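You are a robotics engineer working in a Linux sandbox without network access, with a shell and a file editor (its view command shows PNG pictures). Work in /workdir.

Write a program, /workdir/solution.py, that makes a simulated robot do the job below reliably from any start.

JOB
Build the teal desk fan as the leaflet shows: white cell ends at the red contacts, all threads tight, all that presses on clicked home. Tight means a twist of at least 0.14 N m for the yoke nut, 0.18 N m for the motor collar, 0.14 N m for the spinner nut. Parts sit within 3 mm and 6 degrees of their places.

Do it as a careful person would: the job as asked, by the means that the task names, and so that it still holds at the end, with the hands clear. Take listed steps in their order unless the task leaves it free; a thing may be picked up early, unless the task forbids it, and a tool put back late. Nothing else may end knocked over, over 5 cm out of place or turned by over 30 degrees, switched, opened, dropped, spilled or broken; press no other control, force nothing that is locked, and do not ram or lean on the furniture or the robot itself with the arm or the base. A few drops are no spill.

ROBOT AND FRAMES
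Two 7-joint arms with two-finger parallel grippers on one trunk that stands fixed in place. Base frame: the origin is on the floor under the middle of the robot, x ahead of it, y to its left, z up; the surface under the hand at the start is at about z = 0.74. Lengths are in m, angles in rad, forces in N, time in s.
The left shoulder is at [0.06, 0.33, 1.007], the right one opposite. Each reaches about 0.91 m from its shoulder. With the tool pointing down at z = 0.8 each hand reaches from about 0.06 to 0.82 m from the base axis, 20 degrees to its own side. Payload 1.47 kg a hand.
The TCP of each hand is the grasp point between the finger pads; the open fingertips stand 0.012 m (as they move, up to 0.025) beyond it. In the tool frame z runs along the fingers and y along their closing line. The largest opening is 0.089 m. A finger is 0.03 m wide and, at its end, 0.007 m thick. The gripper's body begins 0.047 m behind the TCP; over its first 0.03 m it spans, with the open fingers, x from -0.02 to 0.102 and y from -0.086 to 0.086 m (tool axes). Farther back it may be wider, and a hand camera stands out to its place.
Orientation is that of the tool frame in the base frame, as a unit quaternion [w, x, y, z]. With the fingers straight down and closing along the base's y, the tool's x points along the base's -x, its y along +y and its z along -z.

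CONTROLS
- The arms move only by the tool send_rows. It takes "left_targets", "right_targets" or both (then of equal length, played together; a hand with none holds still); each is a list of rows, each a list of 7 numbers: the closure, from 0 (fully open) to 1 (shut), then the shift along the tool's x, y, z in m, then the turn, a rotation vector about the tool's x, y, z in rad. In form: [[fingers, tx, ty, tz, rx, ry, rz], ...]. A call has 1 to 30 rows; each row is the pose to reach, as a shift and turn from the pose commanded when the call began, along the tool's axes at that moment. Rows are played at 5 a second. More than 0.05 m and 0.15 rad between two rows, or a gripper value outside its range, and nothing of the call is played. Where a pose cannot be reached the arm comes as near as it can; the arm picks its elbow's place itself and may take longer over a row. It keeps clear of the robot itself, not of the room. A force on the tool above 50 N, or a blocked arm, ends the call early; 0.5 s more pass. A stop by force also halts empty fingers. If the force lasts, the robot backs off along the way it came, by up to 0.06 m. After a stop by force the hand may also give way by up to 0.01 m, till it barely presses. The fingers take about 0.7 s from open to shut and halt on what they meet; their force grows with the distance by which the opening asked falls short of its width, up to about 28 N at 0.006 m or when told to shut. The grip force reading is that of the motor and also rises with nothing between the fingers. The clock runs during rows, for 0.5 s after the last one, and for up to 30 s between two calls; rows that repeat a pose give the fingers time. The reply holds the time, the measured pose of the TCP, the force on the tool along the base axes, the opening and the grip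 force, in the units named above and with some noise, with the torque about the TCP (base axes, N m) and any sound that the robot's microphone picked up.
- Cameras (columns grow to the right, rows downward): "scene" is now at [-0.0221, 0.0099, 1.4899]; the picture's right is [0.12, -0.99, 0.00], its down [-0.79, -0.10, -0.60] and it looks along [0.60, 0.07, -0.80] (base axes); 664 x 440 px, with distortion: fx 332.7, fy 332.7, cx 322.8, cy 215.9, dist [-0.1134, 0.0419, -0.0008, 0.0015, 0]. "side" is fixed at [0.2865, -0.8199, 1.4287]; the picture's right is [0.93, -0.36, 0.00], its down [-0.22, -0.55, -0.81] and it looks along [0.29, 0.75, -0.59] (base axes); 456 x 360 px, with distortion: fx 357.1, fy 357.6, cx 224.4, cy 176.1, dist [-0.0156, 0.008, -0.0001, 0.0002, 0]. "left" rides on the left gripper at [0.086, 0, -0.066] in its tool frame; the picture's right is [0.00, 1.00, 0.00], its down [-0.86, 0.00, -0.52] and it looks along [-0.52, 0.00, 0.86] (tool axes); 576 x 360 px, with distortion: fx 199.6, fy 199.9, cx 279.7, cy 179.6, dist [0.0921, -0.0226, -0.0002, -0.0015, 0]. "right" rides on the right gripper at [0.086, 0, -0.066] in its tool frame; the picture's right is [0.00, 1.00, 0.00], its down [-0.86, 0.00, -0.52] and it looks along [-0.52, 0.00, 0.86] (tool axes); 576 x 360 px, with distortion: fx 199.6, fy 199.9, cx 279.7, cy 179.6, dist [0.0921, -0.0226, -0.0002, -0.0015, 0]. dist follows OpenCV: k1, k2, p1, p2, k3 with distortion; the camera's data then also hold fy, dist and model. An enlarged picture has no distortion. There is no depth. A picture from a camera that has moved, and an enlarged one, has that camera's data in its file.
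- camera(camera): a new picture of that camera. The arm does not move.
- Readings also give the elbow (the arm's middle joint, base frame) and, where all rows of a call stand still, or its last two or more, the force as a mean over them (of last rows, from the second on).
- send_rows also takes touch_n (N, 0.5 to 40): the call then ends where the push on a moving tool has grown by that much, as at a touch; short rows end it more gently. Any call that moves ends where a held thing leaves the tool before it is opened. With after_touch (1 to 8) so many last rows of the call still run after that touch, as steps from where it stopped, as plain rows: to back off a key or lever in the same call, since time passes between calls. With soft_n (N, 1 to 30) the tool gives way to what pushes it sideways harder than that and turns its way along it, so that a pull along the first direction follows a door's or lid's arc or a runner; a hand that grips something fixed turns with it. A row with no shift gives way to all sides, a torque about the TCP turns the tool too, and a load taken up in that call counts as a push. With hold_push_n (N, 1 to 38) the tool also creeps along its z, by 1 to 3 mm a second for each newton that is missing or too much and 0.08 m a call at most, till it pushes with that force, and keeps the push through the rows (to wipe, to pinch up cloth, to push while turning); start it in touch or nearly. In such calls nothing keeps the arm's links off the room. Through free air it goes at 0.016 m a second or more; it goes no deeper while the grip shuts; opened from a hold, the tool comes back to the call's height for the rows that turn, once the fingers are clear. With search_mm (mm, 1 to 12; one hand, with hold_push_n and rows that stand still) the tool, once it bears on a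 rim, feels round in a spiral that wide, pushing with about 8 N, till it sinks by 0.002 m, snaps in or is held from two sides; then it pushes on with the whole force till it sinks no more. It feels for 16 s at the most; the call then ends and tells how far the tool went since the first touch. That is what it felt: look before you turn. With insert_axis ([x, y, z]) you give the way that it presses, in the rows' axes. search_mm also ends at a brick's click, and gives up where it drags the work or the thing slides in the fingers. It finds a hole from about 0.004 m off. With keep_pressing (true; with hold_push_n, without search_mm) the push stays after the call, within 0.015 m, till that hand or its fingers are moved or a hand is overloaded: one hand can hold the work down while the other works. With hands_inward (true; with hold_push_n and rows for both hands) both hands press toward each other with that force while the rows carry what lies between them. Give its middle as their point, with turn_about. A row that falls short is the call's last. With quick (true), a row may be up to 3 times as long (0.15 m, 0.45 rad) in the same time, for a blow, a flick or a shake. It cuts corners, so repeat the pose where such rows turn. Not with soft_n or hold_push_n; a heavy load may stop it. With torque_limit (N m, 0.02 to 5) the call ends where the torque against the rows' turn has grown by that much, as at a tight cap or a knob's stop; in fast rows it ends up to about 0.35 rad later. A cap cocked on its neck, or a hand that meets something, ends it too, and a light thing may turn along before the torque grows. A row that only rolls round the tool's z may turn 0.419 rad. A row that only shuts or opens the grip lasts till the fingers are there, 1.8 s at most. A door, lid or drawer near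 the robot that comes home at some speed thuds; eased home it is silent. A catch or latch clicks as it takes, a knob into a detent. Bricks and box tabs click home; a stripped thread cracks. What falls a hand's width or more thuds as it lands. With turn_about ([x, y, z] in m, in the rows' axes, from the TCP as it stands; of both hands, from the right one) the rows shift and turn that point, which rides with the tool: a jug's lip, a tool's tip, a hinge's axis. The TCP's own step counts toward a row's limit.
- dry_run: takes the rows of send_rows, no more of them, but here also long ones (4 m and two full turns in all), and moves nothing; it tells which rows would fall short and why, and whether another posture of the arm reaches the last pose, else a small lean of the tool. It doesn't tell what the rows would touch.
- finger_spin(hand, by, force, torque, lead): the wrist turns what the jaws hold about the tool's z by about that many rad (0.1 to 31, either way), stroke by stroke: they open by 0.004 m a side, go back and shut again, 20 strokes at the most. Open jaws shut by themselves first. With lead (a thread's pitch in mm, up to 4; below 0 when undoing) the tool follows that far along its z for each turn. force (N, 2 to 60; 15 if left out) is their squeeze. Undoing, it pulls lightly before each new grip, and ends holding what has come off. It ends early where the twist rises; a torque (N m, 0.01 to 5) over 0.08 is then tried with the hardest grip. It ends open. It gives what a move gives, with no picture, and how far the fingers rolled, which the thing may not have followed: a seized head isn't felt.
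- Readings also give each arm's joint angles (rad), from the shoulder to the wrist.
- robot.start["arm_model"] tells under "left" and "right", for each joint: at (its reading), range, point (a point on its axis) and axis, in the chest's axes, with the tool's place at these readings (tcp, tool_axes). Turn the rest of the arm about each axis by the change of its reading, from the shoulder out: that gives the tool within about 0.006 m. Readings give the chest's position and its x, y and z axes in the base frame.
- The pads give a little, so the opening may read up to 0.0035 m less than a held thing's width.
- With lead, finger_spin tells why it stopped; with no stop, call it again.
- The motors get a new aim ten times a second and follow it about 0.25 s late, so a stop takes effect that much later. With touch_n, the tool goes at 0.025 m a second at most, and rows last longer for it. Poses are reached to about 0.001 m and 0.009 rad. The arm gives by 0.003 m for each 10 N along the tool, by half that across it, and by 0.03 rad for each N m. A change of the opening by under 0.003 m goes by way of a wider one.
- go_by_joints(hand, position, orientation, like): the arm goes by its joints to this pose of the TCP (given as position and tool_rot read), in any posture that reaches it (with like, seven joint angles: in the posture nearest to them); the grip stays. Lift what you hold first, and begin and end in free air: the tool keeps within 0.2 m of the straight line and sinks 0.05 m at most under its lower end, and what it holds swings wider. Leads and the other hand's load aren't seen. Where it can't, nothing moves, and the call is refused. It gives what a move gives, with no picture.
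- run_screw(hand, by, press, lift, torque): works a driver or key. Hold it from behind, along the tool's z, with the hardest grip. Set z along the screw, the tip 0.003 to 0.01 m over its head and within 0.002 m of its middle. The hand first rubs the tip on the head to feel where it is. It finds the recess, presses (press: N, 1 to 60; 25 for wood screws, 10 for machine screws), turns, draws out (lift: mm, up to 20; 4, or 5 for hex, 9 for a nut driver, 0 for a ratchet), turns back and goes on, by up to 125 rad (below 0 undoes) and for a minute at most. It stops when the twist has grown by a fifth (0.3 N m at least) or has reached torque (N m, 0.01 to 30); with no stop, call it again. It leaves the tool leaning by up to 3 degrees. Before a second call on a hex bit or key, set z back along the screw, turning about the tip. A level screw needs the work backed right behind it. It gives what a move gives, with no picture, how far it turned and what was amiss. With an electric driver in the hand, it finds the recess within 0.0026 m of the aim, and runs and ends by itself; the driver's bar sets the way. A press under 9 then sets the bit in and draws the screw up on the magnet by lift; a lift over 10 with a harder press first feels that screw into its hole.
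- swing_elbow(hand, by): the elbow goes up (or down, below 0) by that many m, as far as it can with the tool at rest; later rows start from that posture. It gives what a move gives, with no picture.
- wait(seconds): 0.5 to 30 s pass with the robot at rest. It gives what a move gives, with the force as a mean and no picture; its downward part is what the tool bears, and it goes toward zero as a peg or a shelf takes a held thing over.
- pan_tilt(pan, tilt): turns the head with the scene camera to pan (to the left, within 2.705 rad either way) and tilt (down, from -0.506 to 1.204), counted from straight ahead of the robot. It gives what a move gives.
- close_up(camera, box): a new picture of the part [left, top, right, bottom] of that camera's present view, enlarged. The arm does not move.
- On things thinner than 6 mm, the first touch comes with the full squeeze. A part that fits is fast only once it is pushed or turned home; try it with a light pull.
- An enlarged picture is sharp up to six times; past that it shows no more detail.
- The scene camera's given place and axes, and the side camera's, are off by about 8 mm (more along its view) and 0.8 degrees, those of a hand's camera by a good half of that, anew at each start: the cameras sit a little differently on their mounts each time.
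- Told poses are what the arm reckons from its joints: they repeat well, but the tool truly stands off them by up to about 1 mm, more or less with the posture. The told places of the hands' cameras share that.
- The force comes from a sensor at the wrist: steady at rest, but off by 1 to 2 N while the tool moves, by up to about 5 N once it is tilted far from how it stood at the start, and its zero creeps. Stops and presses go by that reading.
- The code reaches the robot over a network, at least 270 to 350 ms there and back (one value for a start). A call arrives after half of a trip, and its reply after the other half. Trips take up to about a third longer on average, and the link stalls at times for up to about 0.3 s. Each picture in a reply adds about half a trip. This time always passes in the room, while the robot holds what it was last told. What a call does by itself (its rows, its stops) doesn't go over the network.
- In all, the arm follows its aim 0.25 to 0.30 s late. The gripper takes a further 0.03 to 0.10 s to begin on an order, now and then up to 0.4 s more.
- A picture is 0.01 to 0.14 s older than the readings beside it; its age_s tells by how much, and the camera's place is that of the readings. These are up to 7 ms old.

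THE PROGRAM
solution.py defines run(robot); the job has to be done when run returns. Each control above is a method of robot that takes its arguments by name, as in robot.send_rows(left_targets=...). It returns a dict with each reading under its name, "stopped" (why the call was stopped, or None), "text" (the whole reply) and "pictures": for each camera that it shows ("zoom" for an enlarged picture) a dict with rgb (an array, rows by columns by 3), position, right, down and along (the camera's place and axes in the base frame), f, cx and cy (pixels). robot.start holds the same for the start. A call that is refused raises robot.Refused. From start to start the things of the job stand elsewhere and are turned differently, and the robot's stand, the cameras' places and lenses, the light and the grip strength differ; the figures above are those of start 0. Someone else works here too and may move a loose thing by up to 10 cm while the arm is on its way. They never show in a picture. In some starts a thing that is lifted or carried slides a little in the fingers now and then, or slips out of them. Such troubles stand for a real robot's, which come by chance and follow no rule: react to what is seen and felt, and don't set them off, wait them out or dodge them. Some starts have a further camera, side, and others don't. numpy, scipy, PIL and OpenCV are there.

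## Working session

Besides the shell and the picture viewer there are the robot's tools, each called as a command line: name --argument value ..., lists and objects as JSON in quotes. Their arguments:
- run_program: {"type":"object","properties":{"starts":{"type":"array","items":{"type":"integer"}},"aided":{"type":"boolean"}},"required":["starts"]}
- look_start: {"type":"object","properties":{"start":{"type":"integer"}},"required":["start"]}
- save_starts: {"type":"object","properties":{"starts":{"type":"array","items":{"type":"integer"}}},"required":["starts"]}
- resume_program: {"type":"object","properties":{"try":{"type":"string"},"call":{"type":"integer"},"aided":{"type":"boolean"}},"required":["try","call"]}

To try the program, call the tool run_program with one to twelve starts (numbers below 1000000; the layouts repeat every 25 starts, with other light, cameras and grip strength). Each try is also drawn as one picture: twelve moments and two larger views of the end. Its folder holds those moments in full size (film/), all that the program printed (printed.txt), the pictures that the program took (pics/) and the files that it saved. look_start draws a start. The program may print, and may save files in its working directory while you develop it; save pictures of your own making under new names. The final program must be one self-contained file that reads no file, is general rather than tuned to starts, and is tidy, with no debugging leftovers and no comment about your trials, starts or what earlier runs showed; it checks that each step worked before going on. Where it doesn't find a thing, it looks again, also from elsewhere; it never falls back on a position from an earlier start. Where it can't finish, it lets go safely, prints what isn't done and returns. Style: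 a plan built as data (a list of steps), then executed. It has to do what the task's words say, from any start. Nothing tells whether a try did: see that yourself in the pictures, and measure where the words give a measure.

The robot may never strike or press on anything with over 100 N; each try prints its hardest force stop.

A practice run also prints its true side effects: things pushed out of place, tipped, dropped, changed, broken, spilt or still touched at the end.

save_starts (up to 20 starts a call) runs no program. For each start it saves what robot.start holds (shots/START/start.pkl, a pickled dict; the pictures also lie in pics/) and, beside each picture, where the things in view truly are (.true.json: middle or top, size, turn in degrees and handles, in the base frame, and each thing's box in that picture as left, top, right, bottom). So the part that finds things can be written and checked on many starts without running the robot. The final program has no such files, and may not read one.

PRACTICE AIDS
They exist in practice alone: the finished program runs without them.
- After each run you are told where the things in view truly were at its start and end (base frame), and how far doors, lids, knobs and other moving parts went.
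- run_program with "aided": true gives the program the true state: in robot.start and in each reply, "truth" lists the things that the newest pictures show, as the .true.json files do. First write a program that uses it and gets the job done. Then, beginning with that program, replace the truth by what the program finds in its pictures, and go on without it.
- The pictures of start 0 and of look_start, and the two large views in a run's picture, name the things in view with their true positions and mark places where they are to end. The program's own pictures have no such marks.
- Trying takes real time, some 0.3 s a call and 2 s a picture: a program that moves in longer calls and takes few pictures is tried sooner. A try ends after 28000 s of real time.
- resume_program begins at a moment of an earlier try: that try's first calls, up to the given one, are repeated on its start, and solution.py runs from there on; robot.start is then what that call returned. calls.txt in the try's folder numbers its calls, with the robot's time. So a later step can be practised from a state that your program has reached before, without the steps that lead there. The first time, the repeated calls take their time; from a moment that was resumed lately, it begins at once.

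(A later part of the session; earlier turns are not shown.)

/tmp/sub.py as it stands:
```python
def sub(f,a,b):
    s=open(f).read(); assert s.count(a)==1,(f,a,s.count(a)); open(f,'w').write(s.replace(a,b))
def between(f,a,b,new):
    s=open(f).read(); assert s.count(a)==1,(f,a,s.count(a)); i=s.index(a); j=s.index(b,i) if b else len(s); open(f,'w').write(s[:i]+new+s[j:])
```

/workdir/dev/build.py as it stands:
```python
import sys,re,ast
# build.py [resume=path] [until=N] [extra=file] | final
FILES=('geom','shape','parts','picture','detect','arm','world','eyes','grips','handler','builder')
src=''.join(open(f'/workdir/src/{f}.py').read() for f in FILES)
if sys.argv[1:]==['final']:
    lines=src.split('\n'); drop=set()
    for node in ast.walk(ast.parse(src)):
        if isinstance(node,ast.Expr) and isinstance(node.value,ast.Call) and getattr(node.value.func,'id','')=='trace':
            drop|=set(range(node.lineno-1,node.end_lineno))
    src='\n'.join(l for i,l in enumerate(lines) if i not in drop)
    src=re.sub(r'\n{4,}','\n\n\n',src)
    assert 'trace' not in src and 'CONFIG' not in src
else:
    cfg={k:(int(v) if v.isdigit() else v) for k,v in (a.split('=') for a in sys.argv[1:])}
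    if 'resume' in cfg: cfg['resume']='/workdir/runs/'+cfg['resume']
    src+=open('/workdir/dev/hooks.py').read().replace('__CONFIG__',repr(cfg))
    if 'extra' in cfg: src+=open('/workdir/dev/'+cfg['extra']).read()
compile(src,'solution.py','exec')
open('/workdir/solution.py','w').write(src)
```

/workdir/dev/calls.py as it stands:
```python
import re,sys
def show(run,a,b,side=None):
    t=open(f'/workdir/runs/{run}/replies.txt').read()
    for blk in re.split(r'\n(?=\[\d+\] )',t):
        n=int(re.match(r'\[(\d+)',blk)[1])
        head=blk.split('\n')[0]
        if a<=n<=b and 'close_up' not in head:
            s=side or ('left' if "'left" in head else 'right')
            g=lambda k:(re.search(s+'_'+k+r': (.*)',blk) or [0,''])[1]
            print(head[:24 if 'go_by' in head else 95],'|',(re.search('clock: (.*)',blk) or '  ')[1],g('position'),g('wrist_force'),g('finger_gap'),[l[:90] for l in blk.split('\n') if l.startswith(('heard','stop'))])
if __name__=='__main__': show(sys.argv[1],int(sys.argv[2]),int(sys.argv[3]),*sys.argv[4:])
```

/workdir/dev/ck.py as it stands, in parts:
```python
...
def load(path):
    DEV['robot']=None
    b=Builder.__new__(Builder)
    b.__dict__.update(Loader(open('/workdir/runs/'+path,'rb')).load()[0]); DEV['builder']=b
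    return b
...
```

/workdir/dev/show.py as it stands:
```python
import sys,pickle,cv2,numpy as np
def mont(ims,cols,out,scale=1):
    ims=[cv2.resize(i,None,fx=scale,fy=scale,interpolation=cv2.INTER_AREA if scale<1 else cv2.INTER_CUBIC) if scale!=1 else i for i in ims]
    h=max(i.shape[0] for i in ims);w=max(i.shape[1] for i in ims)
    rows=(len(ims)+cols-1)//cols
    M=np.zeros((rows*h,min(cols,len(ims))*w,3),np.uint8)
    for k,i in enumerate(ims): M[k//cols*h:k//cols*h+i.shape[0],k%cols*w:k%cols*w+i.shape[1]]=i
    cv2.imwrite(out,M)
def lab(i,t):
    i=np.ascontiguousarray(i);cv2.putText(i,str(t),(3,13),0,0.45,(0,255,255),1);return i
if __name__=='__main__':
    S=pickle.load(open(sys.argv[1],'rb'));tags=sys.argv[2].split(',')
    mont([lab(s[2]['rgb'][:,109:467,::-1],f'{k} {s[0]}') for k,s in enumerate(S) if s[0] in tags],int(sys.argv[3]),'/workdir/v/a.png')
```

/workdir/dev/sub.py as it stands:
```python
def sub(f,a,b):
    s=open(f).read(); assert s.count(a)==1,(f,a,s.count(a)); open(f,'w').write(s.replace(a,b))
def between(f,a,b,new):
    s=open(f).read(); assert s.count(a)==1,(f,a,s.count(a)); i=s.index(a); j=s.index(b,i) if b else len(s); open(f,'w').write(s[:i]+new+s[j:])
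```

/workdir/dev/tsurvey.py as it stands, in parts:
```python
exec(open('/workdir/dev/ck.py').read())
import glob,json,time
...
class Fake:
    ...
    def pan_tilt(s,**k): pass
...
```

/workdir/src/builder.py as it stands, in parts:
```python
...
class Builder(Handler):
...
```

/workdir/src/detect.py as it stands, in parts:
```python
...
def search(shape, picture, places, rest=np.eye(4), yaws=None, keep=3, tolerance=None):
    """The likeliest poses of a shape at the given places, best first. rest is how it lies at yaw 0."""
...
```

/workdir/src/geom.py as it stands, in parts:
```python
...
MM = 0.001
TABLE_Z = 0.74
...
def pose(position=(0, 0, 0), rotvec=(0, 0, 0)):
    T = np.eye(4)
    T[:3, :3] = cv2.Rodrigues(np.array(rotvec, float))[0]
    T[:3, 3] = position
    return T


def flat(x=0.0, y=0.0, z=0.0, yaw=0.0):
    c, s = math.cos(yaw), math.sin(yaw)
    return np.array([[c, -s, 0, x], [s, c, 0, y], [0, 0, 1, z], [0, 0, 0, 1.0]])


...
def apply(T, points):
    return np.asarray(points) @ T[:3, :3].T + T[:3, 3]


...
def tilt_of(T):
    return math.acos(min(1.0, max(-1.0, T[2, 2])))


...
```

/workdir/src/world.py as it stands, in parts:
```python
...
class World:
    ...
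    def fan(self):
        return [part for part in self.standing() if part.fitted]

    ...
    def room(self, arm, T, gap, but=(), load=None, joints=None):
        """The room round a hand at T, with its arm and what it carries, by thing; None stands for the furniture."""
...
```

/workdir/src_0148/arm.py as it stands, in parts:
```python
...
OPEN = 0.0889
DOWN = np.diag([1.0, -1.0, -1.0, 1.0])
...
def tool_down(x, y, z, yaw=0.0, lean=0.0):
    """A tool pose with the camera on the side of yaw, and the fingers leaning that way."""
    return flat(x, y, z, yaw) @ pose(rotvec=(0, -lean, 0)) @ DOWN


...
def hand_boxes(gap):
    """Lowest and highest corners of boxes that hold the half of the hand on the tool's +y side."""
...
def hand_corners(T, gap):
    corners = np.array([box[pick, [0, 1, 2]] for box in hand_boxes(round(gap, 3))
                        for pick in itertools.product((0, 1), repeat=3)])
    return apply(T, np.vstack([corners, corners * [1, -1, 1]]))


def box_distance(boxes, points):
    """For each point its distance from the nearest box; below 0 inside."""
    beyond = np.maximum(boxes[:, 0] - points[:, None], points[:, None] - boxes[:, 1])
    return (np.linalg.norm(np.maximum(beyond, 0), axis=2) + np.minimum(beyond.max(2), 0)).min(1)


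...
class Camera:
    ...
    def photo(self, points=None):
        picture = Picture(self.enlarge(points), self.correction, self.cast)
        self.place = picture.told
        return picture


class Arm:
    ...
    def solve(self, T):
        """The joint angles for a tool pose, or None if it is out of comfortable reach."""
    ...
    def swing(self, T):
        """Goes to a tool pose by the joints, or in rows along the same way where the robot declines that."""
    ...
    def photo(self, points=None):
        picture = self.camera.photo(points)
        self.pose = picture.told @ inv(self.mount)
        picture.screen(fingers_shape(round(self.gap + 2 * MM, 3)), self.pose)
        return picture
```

View /workdir/v/a.png

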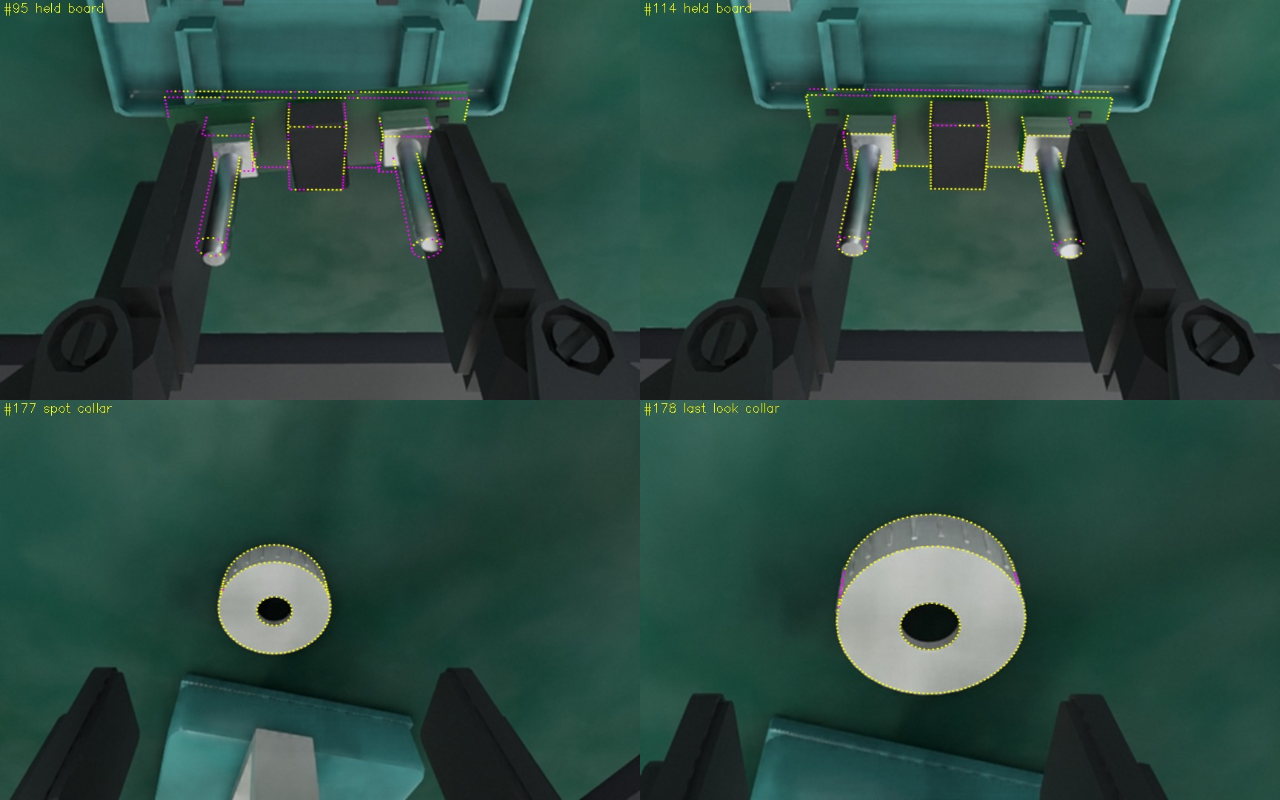

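```bash
cd /workdir/runs; ls 021_start37; ls 021_start37/pics | tail -4; cat > /tmp/t.py <<'E'
exec(open('/workdir/dev/ck.py').read())
b=load('021_start37/ck_99.pkl')
arm=b.arms[1]
import re
txt=open('/workdir/runs/021_start37/replies.txt').read()
for blk in re.split(r'\n(?=\[\d+\] )',txt):
    if 'stopped in row' in blk and int(blk[1:blk.index(']')])>690:
        p=eval(re.search(r'right_position: (.*)',blk)[1]); w,*xyz=eval(re.search(r'right_tool_rot: (.*)',blk)[1])
        f=eval(re.search(r'right_wrist_force: (.*)',blk)[1]); t=eval(re.search(r'right_wrist_torque: (.*)',blk)[1])
        T=pose(p,Rotation.from_quat([*xyz,w]).as_rotvec())
        print(blk[:6],p,f,t,'lean',round(math.degrees(tilt_of(T@DOWN)),1),{getattr(k,'name',k):round(v*1000,1) for k,v in b.world.room(arm,T,0.062).items() if v<0.03})
        last=T
T=last
for part in b.world.fan():
    c=apply(inv(T)@part.pose,part.shape.cloud); d=box_distance(hand_boxes(0.062),np.c_[c[:,0],abs(c[:,1]),c[:,2]]); k=d.argmin()
    if d[k]<0.03: print(part.name,d[k]*1000,c[k]*1000)
print(b.world.parts['collar'].pose)
E
python /tmp/t.py; cat */log.txt | grep " held " | awk '{m=$6; if($7>m)m=$7; if($8>m)m=$8; n=$4; gsub(/[12]/,"",n); if ($5=="firm"||$5=="SUNK"||$5=="SWUNG") print n, $6}' | sort | awk '{a[$1]=a[$1]" "$2} END{for(k in a)print k,a[k]}'
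```

```text
calls.txt
ck_0.pkl
ck_1.pkl
ck_10.pkl
ck_11.pkl
ck_12.pkl
ck_13.pkl
ck_14.pkl
ck_15.pkl
ck_16.pkl
ck_2.pkl
ck_3.pkl
ck_4.pkl
ck_5.pkl
ck_6.pkl
ck_7.pkl
ck_8.pkl
ck_9.pkl
ck_99.pkl
film
film.png
fits
log.txt
pics
printed.txt
replies.txt
solution.py
796_zoom.json
796_zoom.png
798_zoom.json
798_zoom.png
[695]  [0.4496, -0.0707, 0.8084] [0.3, -1.5, 2.6] [0.25, 0.16, 0.07] lean 5.8 {'drum': np.float64(16.5), 'yoke': np.float64(12.1), 'collar': np.float64(20.2), 'clip2': np.float64(7.3)}
[702]  [0.4487, -0.0711, 0.8084] [-0.4, -1.7, 3.7] [0.3, 0.11, 0.11] lean 5.8 {'drum': np.float64(16.6), 'yoke': np.float64(12.2), 'collar': np.float64(20.3), 'clip2': np.float64(7.4)}
[709]  [0.4491, -0.0696, 0.8087] [0.1, -1.1, 3.5] [0.22, 0.15, 0.07] lean 5.8 {'drum': np.float64(15.6), 'yoke': np.float64(10.9), 'collar': np.float64(20.4), 'clip2': np.float64(6.2)}
[716]  [0.4498, -0.0707, 0.8077] [0.1, -0.2, 2.2] [0.1, 0.13, 0.07] lean 6.2 {'drum': np.float64(16.7), 'yoke': np.float64(12.5), 'collar': np.float64(19.4), 'clip2': np.float64(7.7)}
[723]  [0.4494, -0.0701, 0.808] [0.4, -1.2, 3.1] [0.24, 0.18, 0.06] lean 6.2 {'drum': np.float64(16.0), 'yoke': np.float64(11.7), 'collar': np.float64(19.5), 'clip2': np.float64(6.8)}
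[730]  [0.4491, -0.0709, 0.8084] [-0.4, -1.2, 3.4] [0.26, 0.08, 0.06] lean 5.7 {'drum': np.float64(16.2), 'yoke': np.float64(11.8), 'collar': np.float64(20.2), 'clip2': np.float64(7.0)}
[737]  [0.4499, -0.0702, 0.809] [-0.3, -1.0, 4.0] [0.24, 0.12, 0.09] lean 5.8 {'drum': np.float64(16.0), 'yoke': np.float64(11.4), 'collar': np.float64(20.6), 'clip2': np.float64(6.7)}
[744]  [0.4494, -0.0702, 0.8084] [-0.2, -1.5, 3.9] [0.31, 0.14, 0.09] lean 6.0 {'drum': np.float64(15.9), 'yoke': np.float64(11.5), 'collar': np.float64(20.0), 'clip2': np.float64(6.7)}
drum 15.912199817019413 [-51.94   7.03 -66.48]
yoke 11.476102878327191 [-50.63  -1.51 -72.68]
clip2 6.693579114199447 [-45.74  -2.66 -73.56]
[[ 1.    0.    0.    0.44]
 [ 0.    1.    0.   -0.08]
 [ 0.    0.    1.    0.74]
 [ 0.    0.    0.    1.  ]]
clip  0.20 0.83 0.86 0.86 0.87 0.88 0.88 0.89 0.90 0.91
yoke  0.84 0.85
drum  0.83 0.87
cap  0.59
weight  0.53 0.61 0.80 0.80 0.85 0.87 0.87 0.89 0.90 0.90 0.92 0.94
nut  0.66 0.83 0.85 0.85
cell  0.63 0.71 0.71 0.76
board  0.17 0.24 0.24 0.25 0.29 0.30 0.30 0.32 0.33 0.34 0.47 0.67 0.72
base  0.75 0.77 0.79 0.80
spinner  0.76 0.77
motor  0.77 0.78
grille  0.88 0.89
shell  0.82 0.85 0.87 0.90
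knob  0.56 0.60 0.68 0.79
impeller  0.75
collar  0.89
```

```bash
cd /workdir/runs/021_start37; python ../../dev/calls.py 021_start37 689 697 right 2>&1 | cut -c1-330; grep -A24 "^\[695\]" replies.txt | tail -10 | cut -c1-500
```

```text
[690] go_by_joints {'han | 1044.1 [0.4389, -0.0781, 0.9199] [0.8, 0.0, -0.3] 0.0887 []
[691] go_by_joints {'han | 1045.5 [0.4389, -0.0771, 0.8124] [0.8, 0.4, 0.0] 0.0887 []
[693] send_rows {} [(2, [0.2992, 0.0, -0.0006, 0.027, 0.0, 0.0, 0.0])] | 1048.1 [0.4473, -0.0723, 0.8085] [-5.7, -6.0, 37.9] 0.062 ['heard: pop']
[695] send_rows {'touch_n': 7} [(1, [0.2992, 0.0, 0.0, 0.019, 0.0, 0.0, 0.0])] | 1050.0 [0.4496, -0.0707, 0.8084] [0.3, -1.5, 2.6] 0.062 ['heard: snap', 'stopped in row 1 (right hand): the force on the tool changed by as much as was asked; the ']
[696] send_rows {} [(3, [0.0, 0.0, 0.0, -0.027, 0.0, 0.0, 0.0])] | 1051.6 [0.4485, -0.0728, 0.8346] [0.6, 0.2, -0.3] 0.0887 []
[697] send_rows {} [(1, [0.0, 0.0, 0.0, -0.015, 0.0, 0.0, 0.0])] | 1057.6 [0.4485, -0.0748, 0.8493] [0.6, 0.2, -0.5] 0.0887 []
right_grip_force: 0.0
right_joint angles: [0.527, 0.213, 0.04, 2.307, 0.124, 0.557, 1.752]
right_elbow: [0.157, -0.2711, 1.2819]
right joints allow a turn about the tool's z of: [1.396, -5.585]
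chest position: [-0.0, 0.0, 1.0069]
chest axes: [[1.0, 0.0, 0.0], [0.0, 1.0, 0.0001], [0.0, -0.0001, 1.0]]
head pan, tilt: [-0.002, 0.901]
heard: snap
stopped in row 1 (right hand): the force on the tool changed by as much as was asked; the commanded pose now lies on the row's line, as far along as the tool got
[696] send_rows {} [(3, [0.0, 0.0, 0.0, -0.027, 0.0, 0.0, 0.0])]
```

```bash
cd /workdir/runs/021_start43; grep -B7 -A9 TROUBLE log.txt | grep -v "press\|stroke\|seen " | cut -c1-140 | head -70; grep "tighten\|askew\|squared" log.txt | cut -c1-150
```

```text
[29 77s] spot cell2 0.71 #11
[29 77s] spot rack 0.94 #12
[29 77s] spot spinner 0.93 #13
[29 77s] spot weight1 0.52 #14
[32 88s] spot base 0.84 #15
[32 88s] spot clip2 0.39 #16
[34 90s] last look base 0.16 0.09 0.94 [ 0.09  0.11  0.    0.    0.   -0.74] #17
[35 92s] TROUBLE the base is no longer under the hand 
[35 92s] site [0.41 0.   0.74] [] 
[37 94s] spot base 0.45 #18
[37 94s] spot base 0.48 #19
[44 97s] candidate base 0.79 [0.54 0.02 0.75] 0.00 
[48 106s] VIEWS base [0.54 0.02 0.74] 0.12 #20
[48 106s] on mat base 0.87 [0.54 0.02 0.75] 0.00 #21
[48 106s] spot base 0.88 #22
[48 106s] spot knob2 0.90 #23
[48 106s] site [0.41 0.   0.74] [] 
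[50 112s] spot base 0.87 #24
[50 112s] spot knob1 0.89 #25
[50 112s] spot clip2 0.38 #26
--
[157 251s] after cell2 [ 1.15 29.88  7.6   0.    0.    6.07] ['snap'] 
[157 251s] CHECKPOINT 6 call 157 real 306 
[157 251s] === STEP 6 dial board 
[159 255s] spot board 0.95 #51
[159 255s] spot collar 0.93 #52
[161 258s] last look board 0.94 0.76 1.00 [-0.16 -0.33  0.    0.    0.    1.76] #53
[163 263s] shut board 50.00 49.70 [-0.1  0.7  0. ] None 
[166 268s] TROUBLE the board has slipped out of the fingers 
[174 272s] candidate board 0.71 [ 0.5  -0.13  0.75] 1.88 
[178 286s] VIEWS board [ 0.5  -0.13  0.74] 0.07 #54
[178 286s] on mat board 0.70 [ 0.5  -0.13  0.75] 1.88 #55
[178 286s] spot board 0.72 #56
[178 286s] spot clip2 0.72 #57
[181 292s] spot board 0.75 #58
[181 292s] spot board 0.75 #59
[183 294s] last look board 0.64 0.52 1.00 [-0.37 -0.14  0.    0.    0.    7.08] #60
[185 299s] shut board 76.00 75.80 [-0.1  0.4 -0.1] None 
[189 303s] REFUSED [0.27 0.48 0.01 1.73 0.36 1.41 0.55] [-0.69  0.92  0.    1.35  0.78  1.97 -2.55] 
[202 320s] held board firm 0.47 0.47 0.78 [-0.12 -0.2  -0.02  0.24 -0.02 -2.45] #61
[203 323s] set down [ 0.64 -0.08 12.19] [-0.2  1.4  1.9] 
[204 324s] TROUBLE something lies under the board 
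[206 325s] held board SWUNG 0.34 0.46 0.79 [ -2.3   -0.15   3.57   0.49 254.13   0.6 ] #62
[208 330s] set down [ 0.24 -0.3  -1.03] [0.  0.8 0.3] 
[213 340s] spot board 0.96 #63
[213 340s] spot board 0.96 #64
[215 342s] last look board 0.93 0.73 1.00 [-0.27 -0.16  0.    0.    0.   -1.34] #65
[217 346s] shut board 50.00 49.70 [ 0.2  0.5 -0.3] None 
[221 352s] held board firm 0.67 0.71 0.72 [-0.61 -0.17 -0.14  0.38  0.45 -3.89] #66
[222 352s] locate base 0.72 0.61 [-0.07  0.26  0.    0.    0.    1.76] 0.93 #67
[224 357s] lower [-0.25  0.04  2.04] [ 0.2  1.1 -0.5] [] None 
[412 696s] tighten 0.21 0.39 -0.30 -0.11 29.20 [] stopped in row 12 (right hand): the torque grew by the amount asked; the commanded pose is now the m
[557 956s] tighten 0.24 0.72 1.20 0.03 46.10 [] stopped in row 22 (right hand): the torque grew by the amount asked; the commanded pose is now the mea
[647 1145s] tighten 0.21 0.83 3.80 0.07 21.60 [] None 
[648 1148s] tighten 0.21 0.14 1.30 -0.03 21.60 [] stopped in row 5 (right hand): the torque grew by the amount asked; the commanded pose is now the me
[654 1156s] askew -3.10 
[659 1168s] squared 31.10 [ 0.5  0.7 -0.7] [] 
[663 1173s] askew -2.08 
[668 1185s] squared 31.10 [ 0.4  0.5 -0.3] [] 
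[672 1190s] askew -0.95 
```

```bash
cd /workdir/dev; cat > x_hand.py <<'E'


def explore(builder, step):
    builder.world.bench = flat(0.62, 0, TABLE_Z)
    for arm in builder.arms:
        arm.swing(arm.rest)
    robot = builder.robot
    robot.pan_tilt(pan=0.0, tilt=0.75)
    builder.eyes.scene.photo()
    out = []
    for arm in builder.arms[::-1]:
        for yaw in (-1.57, -0.8, 0.0, 1.57, 2.6):
            T = tool_down(0.5, 0, 0.9, yaw * -arm.sign, 0) if abs(yaw) > 2 else flat(0.5, 0, 0.92) @ pose(rotvec=(0, -0.65, 0)) @ flat(yaw=yaw) @ DOWN
            if arm.solve(T) is None:
                print('no', yaw); continue
            arm.swing(T)
            p = builder.eyes.scene.photo(hand_corners(arm.pose, OPEN))
            out.append((arm.side, arm.pose, dict(rgb=p.rgb.astype(np.uint8), camera=p.camera, f=p.f, centre=p.centre)))
        arm.swing(arm.rest)
    pickle.dump(out, open('hand.pkl', 'wb'))


Builder.carry_out = lambda b, s: explore(b, s)
Builder.clear_hands = lambda b: None
E
python build.py extra=x_hand.py
```

```text
(no output)
```

run_program --starts '[0]' --aided true

```text
start 0: the program ran to its end; ended at 44 s after 22 calls; force stops 0; side effects: none; picture: runs/022_start0/film.png
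truly, at the start (base frame, m): desk fan base middle [0.594, -0.018, 0.75], turned -94.0 degrees; steel weight middle [0.637, -0.136, 0.75], turned -124.0 degrees; steel weight middle [0.579, -0.302, 0.75], turned 80.0 degrees; fan yoke middle [0.866, -0.342, 0.795], turned -89.0 degrees; fan drum middle [0.697, 0.224, 0.766], turned 176.0 degrees; fan motor middle [0.71, -0.287, 0.767], turned -166.0 degrees; desk fan impeller middle [0.517, 0.428, 0.749], turned 20.0 degrees; fan cell middle [0.632, -0.239, 0.755], turned -171.0 degrees; fan cell middle [0.406, -0.198, 0.749], turned -156.0 degrees; dial board middle [0.432, -0.3, 0.758], turned -84.0 degrees; base shell middle [0.483, 0.202, 0.765], turned 8.0 degrees; control knob middle [0.517, -0.174, 0.747], turned 124.0 degrees; control knob middle [0.762, -0.014, 0.747], turned -97.0 degrees; yoke nut middle [0.706, -0.148, 0.748], turned 92.0 degrees; pivot clip middle [0.749, -0.223, 0.747], turned 104.0 degrees; pivot clip middle [0.745, -0.356, 0.747], turned 61.0 degrees
truly, at the end (base frame, m): desk fan base middle [0.594, -0.018, 0.75], turned -94.0 degrees; steel weight middle [0.637, -0.136, 0.75], turned -124.0 degrees; steel weight middle [0.579, -0.302, 0.75], turned 80.0 degrees; fan yoke middle [0.866, -0.342, 0.795], turned -89.0 degrees; fan drum middle [0.697, 0.224, 0.766], turned 176.0 degrees; fan motor middle [0.71, -0.287, 0.767], turned -166.0 degrees; desk fan impeller middle [0.517, 0.428, 0.749], turned 20.0 degrees; fan cell middle [0.632, -0.239, 0.755], turned -171.0 degrees; fan cell middle [0.406, -0.198, 0.749], turned -156.0 degrees; dial board middle [0.432, -0.3, 0.758], turned -84.0 degrees; base shell middle [0.483, 0.202, 0.765], turned 8.0 degrees; control knob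 middle [0.517, -0.174, 0.747], turned 124.0 degrees; control knob middle [0.762, -0.014, 0.747], turned -97.0 degrees; yoke nut middle [0.706, -0.148, 0.748], turned 92.0 degrees; pivot clip middle [0.749, -0.223, 0.747], turned 104.0 degrees; pivot clip middle [0.745, -0.356, 0.747], turned 61.0 degrees
no -1.57
no 1.57
Not done: survey of the bench, base, weight, weight, cell, cell, dial board, shell, knob, knob, yoke, yoke nut, drum, clip, clip, motor, motor collar, impeller, spinner nut, yoke square on the shell, grille, cap.
calls 22 real 46 cpu 1
```

```bash
cat > /tmp/t.py <<'E'
exec(open('/workdir/dev/ck.py').read())
out=pickle.load(open('/workdir/runs/022_start0/hand.pkl','rb'))
ims=[]
for side,T,d in out:
    im=np.ascontiguousarray(d['rgb'][...,::-1]); k=1.0
    def pr(p):
        q=apply(inv(d['camera'])@T,p); return d['f']*q[:,:2]/q[:,2:]+d['centre']
    for box in hand_boxes(OPEN)[5:]:
        for s in (1,-1):
            c=np.array([box[list(p),[0,1,2]] for p in itertools.product((0,1),repeat=3)])*[1,s,1]
            px=pr(c)
            for i in range(8):
                for j in (1,2,4):
                    if i&j==0 and not (c[i,1]==0 and c[i|j,1]==0): cv2.line(im,tuple(np.int32(px[i]*16)),tuple(np.int32(px[i|j]*16)),(0,255,255),1,cv2.LINE_AA,4)
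    ims.append(np.vstack([d['rgb'][...,::-1],im]))
print([i.shape for i in ims])
mont(ims[:3],3,'/workdir/v/a.png'); mont(ims[3:],3,'/workdir/v/b.png')
E
python /tmp/t.py
```

```text
[(882, 664, 3), (882, 664, 3), (882, 664, 3), (882, 664, 3), (882, 664, 3), (882, 664, 3), (882, 664, 3), (882, 664, 3)]
```

View /workdir/v/a.png

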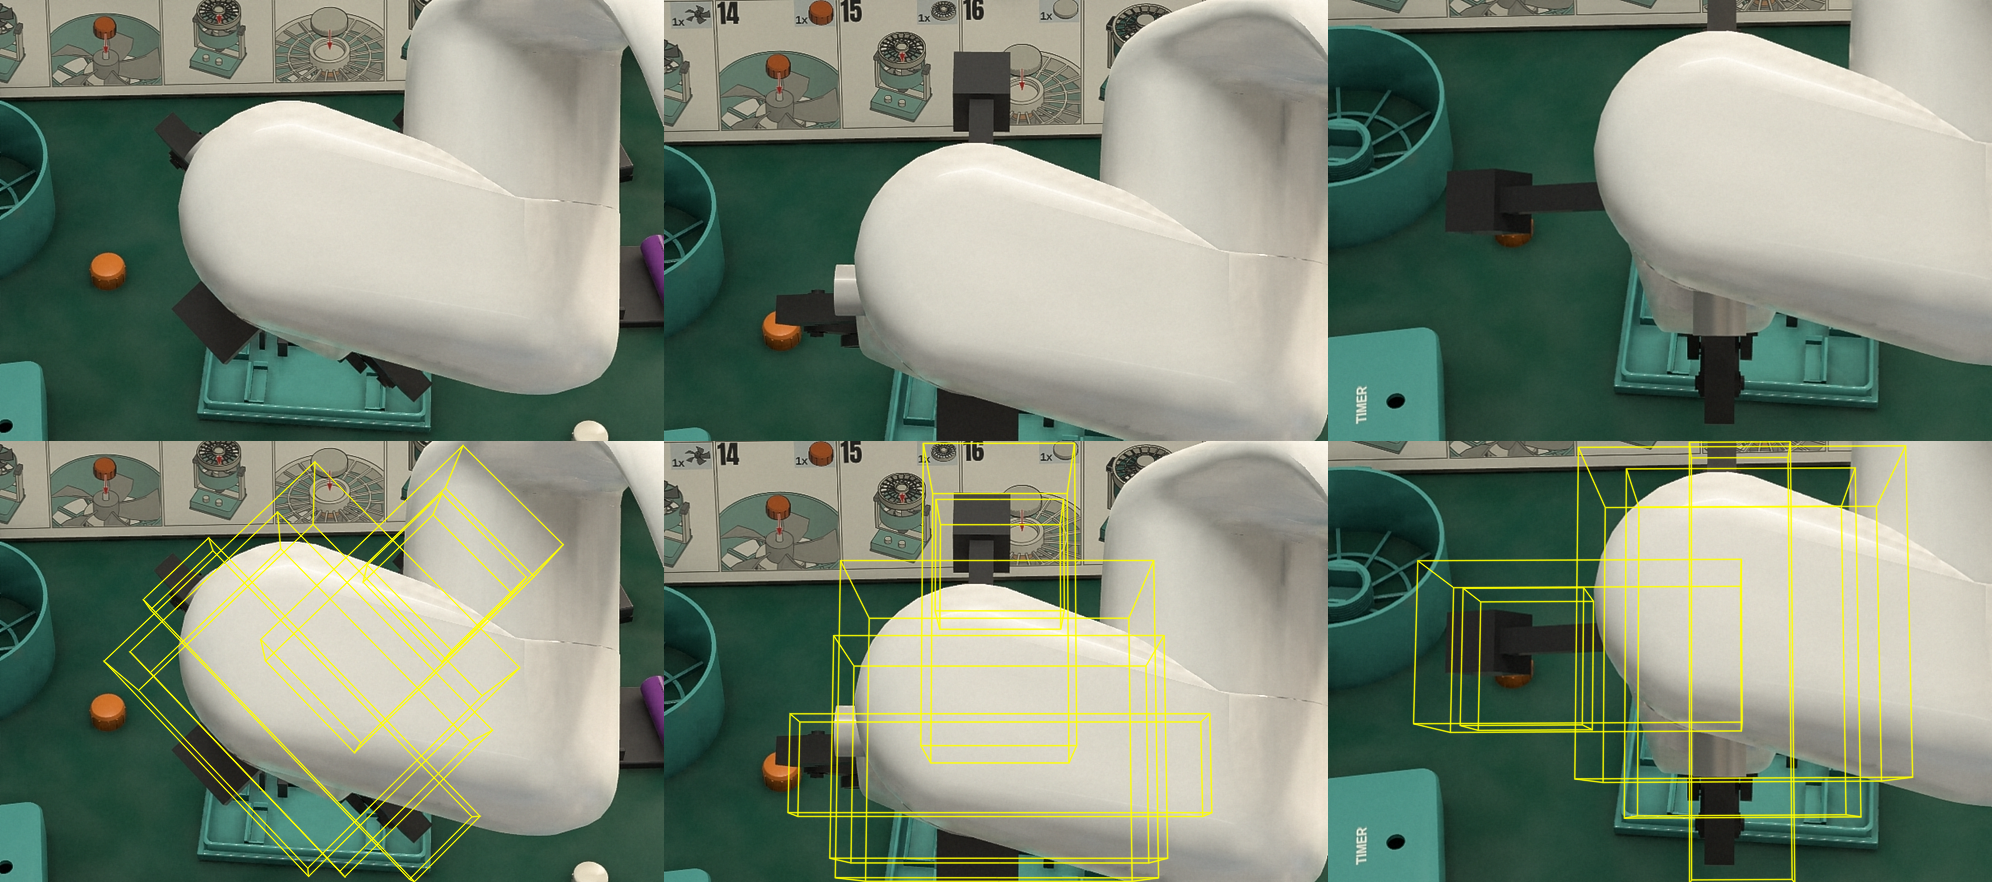

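```bash
cd /workdir/dev; python - <<'E'
from sub import *
between('x_hand.py','    for arm in builder.arms[::-1]:','            if arm.solve(T) is None','''    for arm in builder.arms[1:]:
        for yaw in (0.0, 0.9, 1.7, 2.5, -0.7, -1.5, -2.3):
            T = tool_down(0.42, 0.08, 1.05, 1.4, 1.35) @ flat(yaw=yaw)
''')
E
python build.py extra=x_hand.py
```

```text
(no output)
```

run_program --starts '[0]' --aided true

```text
start 0: the program ran to its end; ended at 33 s after 17 calls; force stops 0; side effects: none; picture: runs/023_start0/film.png
truly, at the start (base frame, m): desk fan base middle [0.594, -0.018, 0.75], turned -94.0 degrees; steel weight middle [0.637, -0.136, 0.75], turned -124.0 degrees; steel weight middle [0.579, -0.302, 0.75], turned 80.0 degrees; fan yoke middle [0.866, -0.342, 0.795], turned -89.0 degrees; fan drum middle [0.697, 0.224, 0.766], turned 176.0 degrees; fan motor middle [0.71, -0.287, 0.767], turned -166.0 degrees; desk fan impeller middle [0.517, 0.428, 0.749], turned 20.0 degrees; fan cell middle [0.632, -0.239, 0.755], turned -171.0 degrees; fan cell middle [0.406, -0.198, 0.749], turned -156.0 degrees; dial board middle [0.432, -0.3, 0.758], turned -84.0 degrees; base shell middle [0.483, 0.202, 0.765], turned 8.0 degrees; control knob middle [0.517, -0.174, 0.747], turned 124.0 degrees; control knob middle [0.762, -0.014, 0.747], turned -97.0 degrees; yoke nut middle [0.706, -0.148, 0.748], turned 92.0 degrees; pivot clip middle [0.749, -0.223, 0.747], turned 104.0 degrees; pivot clip middle [0.745, -0.356, 0.747], turned 61.0 degrees
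truly, at the end (base frame, m): desk fan base middle [0.594, -0.018, 0.75], turned -94.0 degrees; steel weight middle [0.637, -0.136, 0.75], turned -124.0 degrees; steel weight middle [0.579, -0.302, 0.75], turned 80.0 degrees; fan yoke middle [0.866, -0.342, 0.795], turned -89.0 degrees; fan drum middle [0.697, 0.224, 0.766], turned 176.0 degrees; fan motor middle [0.71, -0.287, 0.767], turned -166.0 degrees; desk fan impeller middle [0.517, 0.428, 0.749], turned 20.0 degrees; fan cell middle [0.632, -0.239, 0.755], turned -171.0 degrees; fan cell middle [0.406, -0.198, 0.749], turned -156.0 degrees; dial board middle [0.432, -0.3, 0.758], turned -84.0 degrees; base shell middle [0.483, 0.202, 0.765], turned 8.0 degrees; control knob middle [0.517, -0.174, 0.747], turned 124.0 degrees; control knob middle [0.762, -0.014, 0.747], turned -97.0 degrees; yoke nut middle [0.706, -0.148, 0.748], turned 92.0 degrees; pivot clip middle [0.749, -0.223, 0.747], turned 104.0 degrees; pivot clip middle [0.745, -0.356, 0.747], turned 61.0 degrees
no 2.5
Not done: survey of the bench, base, weight, weight, cell, cell, dial board, shell, knob, knob, yoke, yoke nut, drum, clip, clip, motor, motor collar, impeller, spinner nut, yoke square on the shell, grille, cap.
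calls 17 real 24 cpu 1
```

```bash
sed -i 's/022_start0/023_start0/; s/^print(\[i.shape.*//; s/^mont(ims\[:3\].*/mont(ims[:3],3,"\/workdir\/v\/a.png",0.9); mont(ims[3:6],3,"\/workdir\/v\/b.png",0.9)/' /tmp/t.py; python /tmp/t.py
```

```text
(no output)
```

View /workdir/v/a.png

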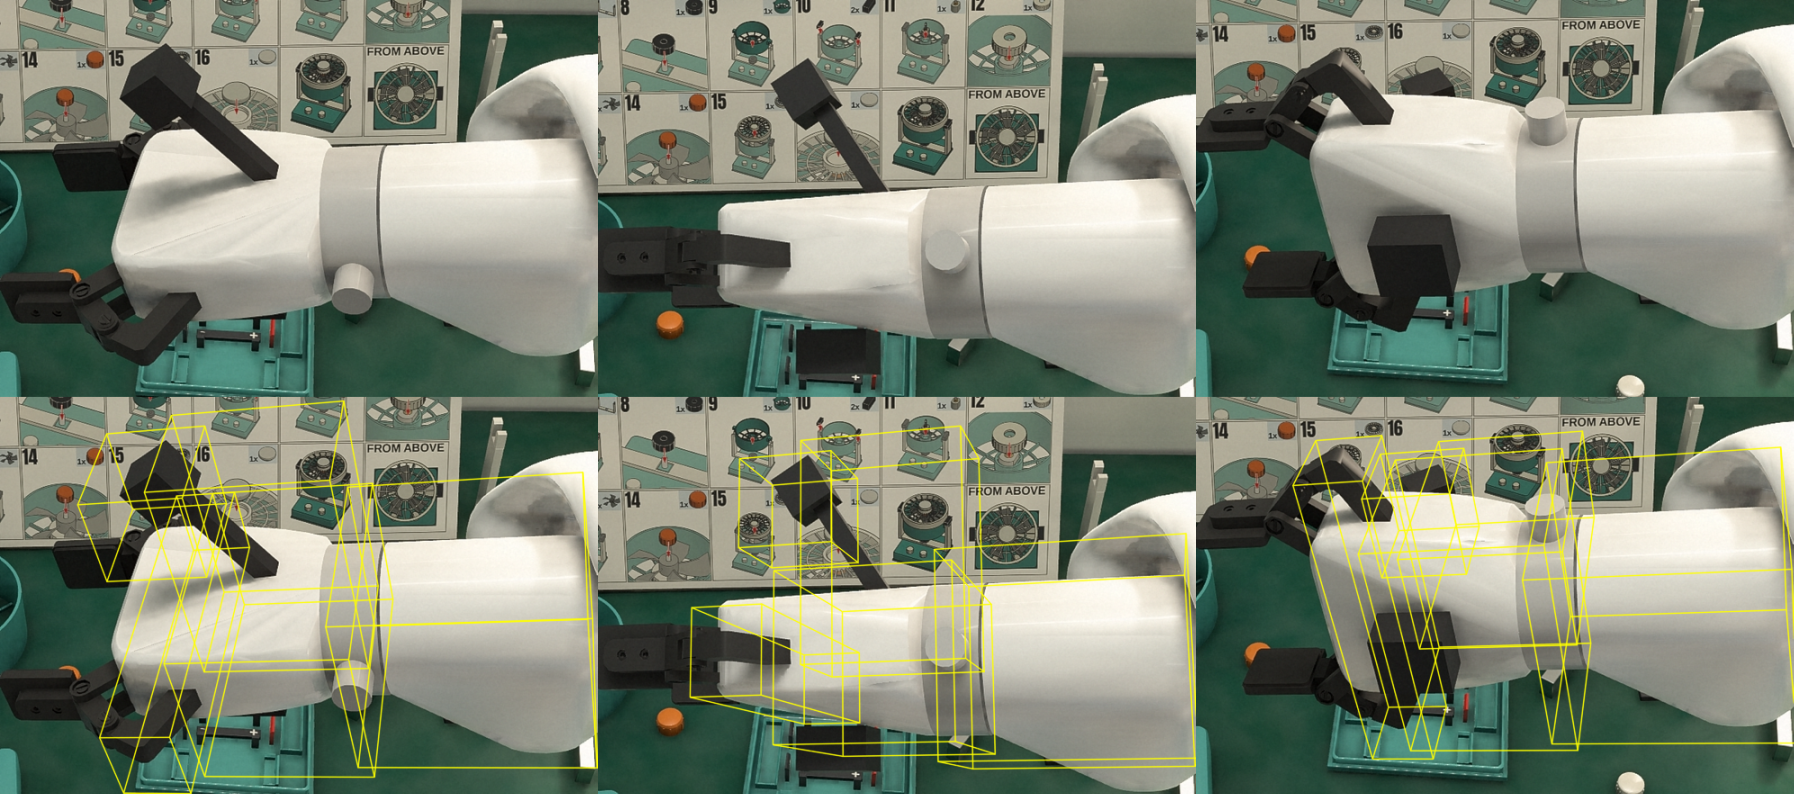

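```bash
cat > /tmp/t.py <<'E'
exec(open('/workdir/dev/ck.py').read())
out=pickle.load(open('/workdir/runs/023_start0/hand.pkl','rb'))+pickle.load(open('/workdir/runs/022_start0/hand.pkl','rb'))[:4]
# carve: voxels that are dark in every view where not hidden by white
g=np.mgrid[-100:-25:1.5,-50:50:1.5,-150:-55:1.5].reshape(3,-1).T*MM
keep=np.ones(len(g),bool); votes=np.zeros(len(g))
for side,T,d in out:
    q=apply(inv(d['camera'])@T,g); p=np.rint(d['f']*q[:,:2]/q[:,2:]+d['centre']).astype(int)
    ok=(p[:,0]>=0)&(p[:,0]<664)&(p[:,1]>=0)&(p[:,1]<441)
    rgb=d['rgb'][np.clip(p[:,1],0,440),np.clip(p[:,0],0,663)].astype(float)
    green=(rgb[:,1]>1.35*rgb[:,0]+5)
    dark=(rgb.max(1)<85)&~green
    eye=apply(inv(T),d['camera'][:3,3])
    keep&=~(ok&green)
    if eye[0]<0.1: keep&=dark|~ok
    print(eye.round(2),keep.sum())
v=g[keep]*1000
print(np.percentile(v,[0,1,5,50,95,99,100],axis=0))
ims=[]
for side,T,d in out[:6]:
    im=np.ascontiguousarray(d['rgb'][...,::-1])
    q=apply(inv(d['camera'])@T,np.array(list(itertools.product((-64,-41),(-21,21),(-127,-85))))*MM); px=d['f']*q[:,:2]/q[:,2:]+d['centre']
    for i in range(8):
        for j in (1,2,4):
            if i&j==0: cv2.line(im,tuple(np.int32(px[i]*16)),tuple(np.int32(px[i|j]*16)),(0,255,255),1,cv2.LINE_AA,4)
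    ims.append(im)
mont(ims,3,'/workdir/v/a.png',0.9)
E
python /tmp/t.py
```

```text
[ 0.41 -0.41 -0.25] 124833
[-0.07 -0.58 -0.25] 81274
[-0.46 -0.35 -0.25] 35351
[ 0.58 -0.05 -0.25] 31848
[ 0.44  0.38 -0.25] 31848
[ 0.03  0.58 -0.25] 20181
[-0.04  0.04 -0.78] 11392
[-0.05  0.   -0.78] 11113
[ 0.   -0.05 -0.78] 2278
[ 0.44 -0.27 -0.6 ] 2278
[[-100.    28.  -150. ]
 [-100.    31.  -150. ]
 [-100.    32.5 -147. ]
 [ -97.    41.5 -124.5]
 [ -91.    49.   -81. ]
 [ -89.5   49.   -72. ]
 [ -89.5   49.   -69. ]]
```

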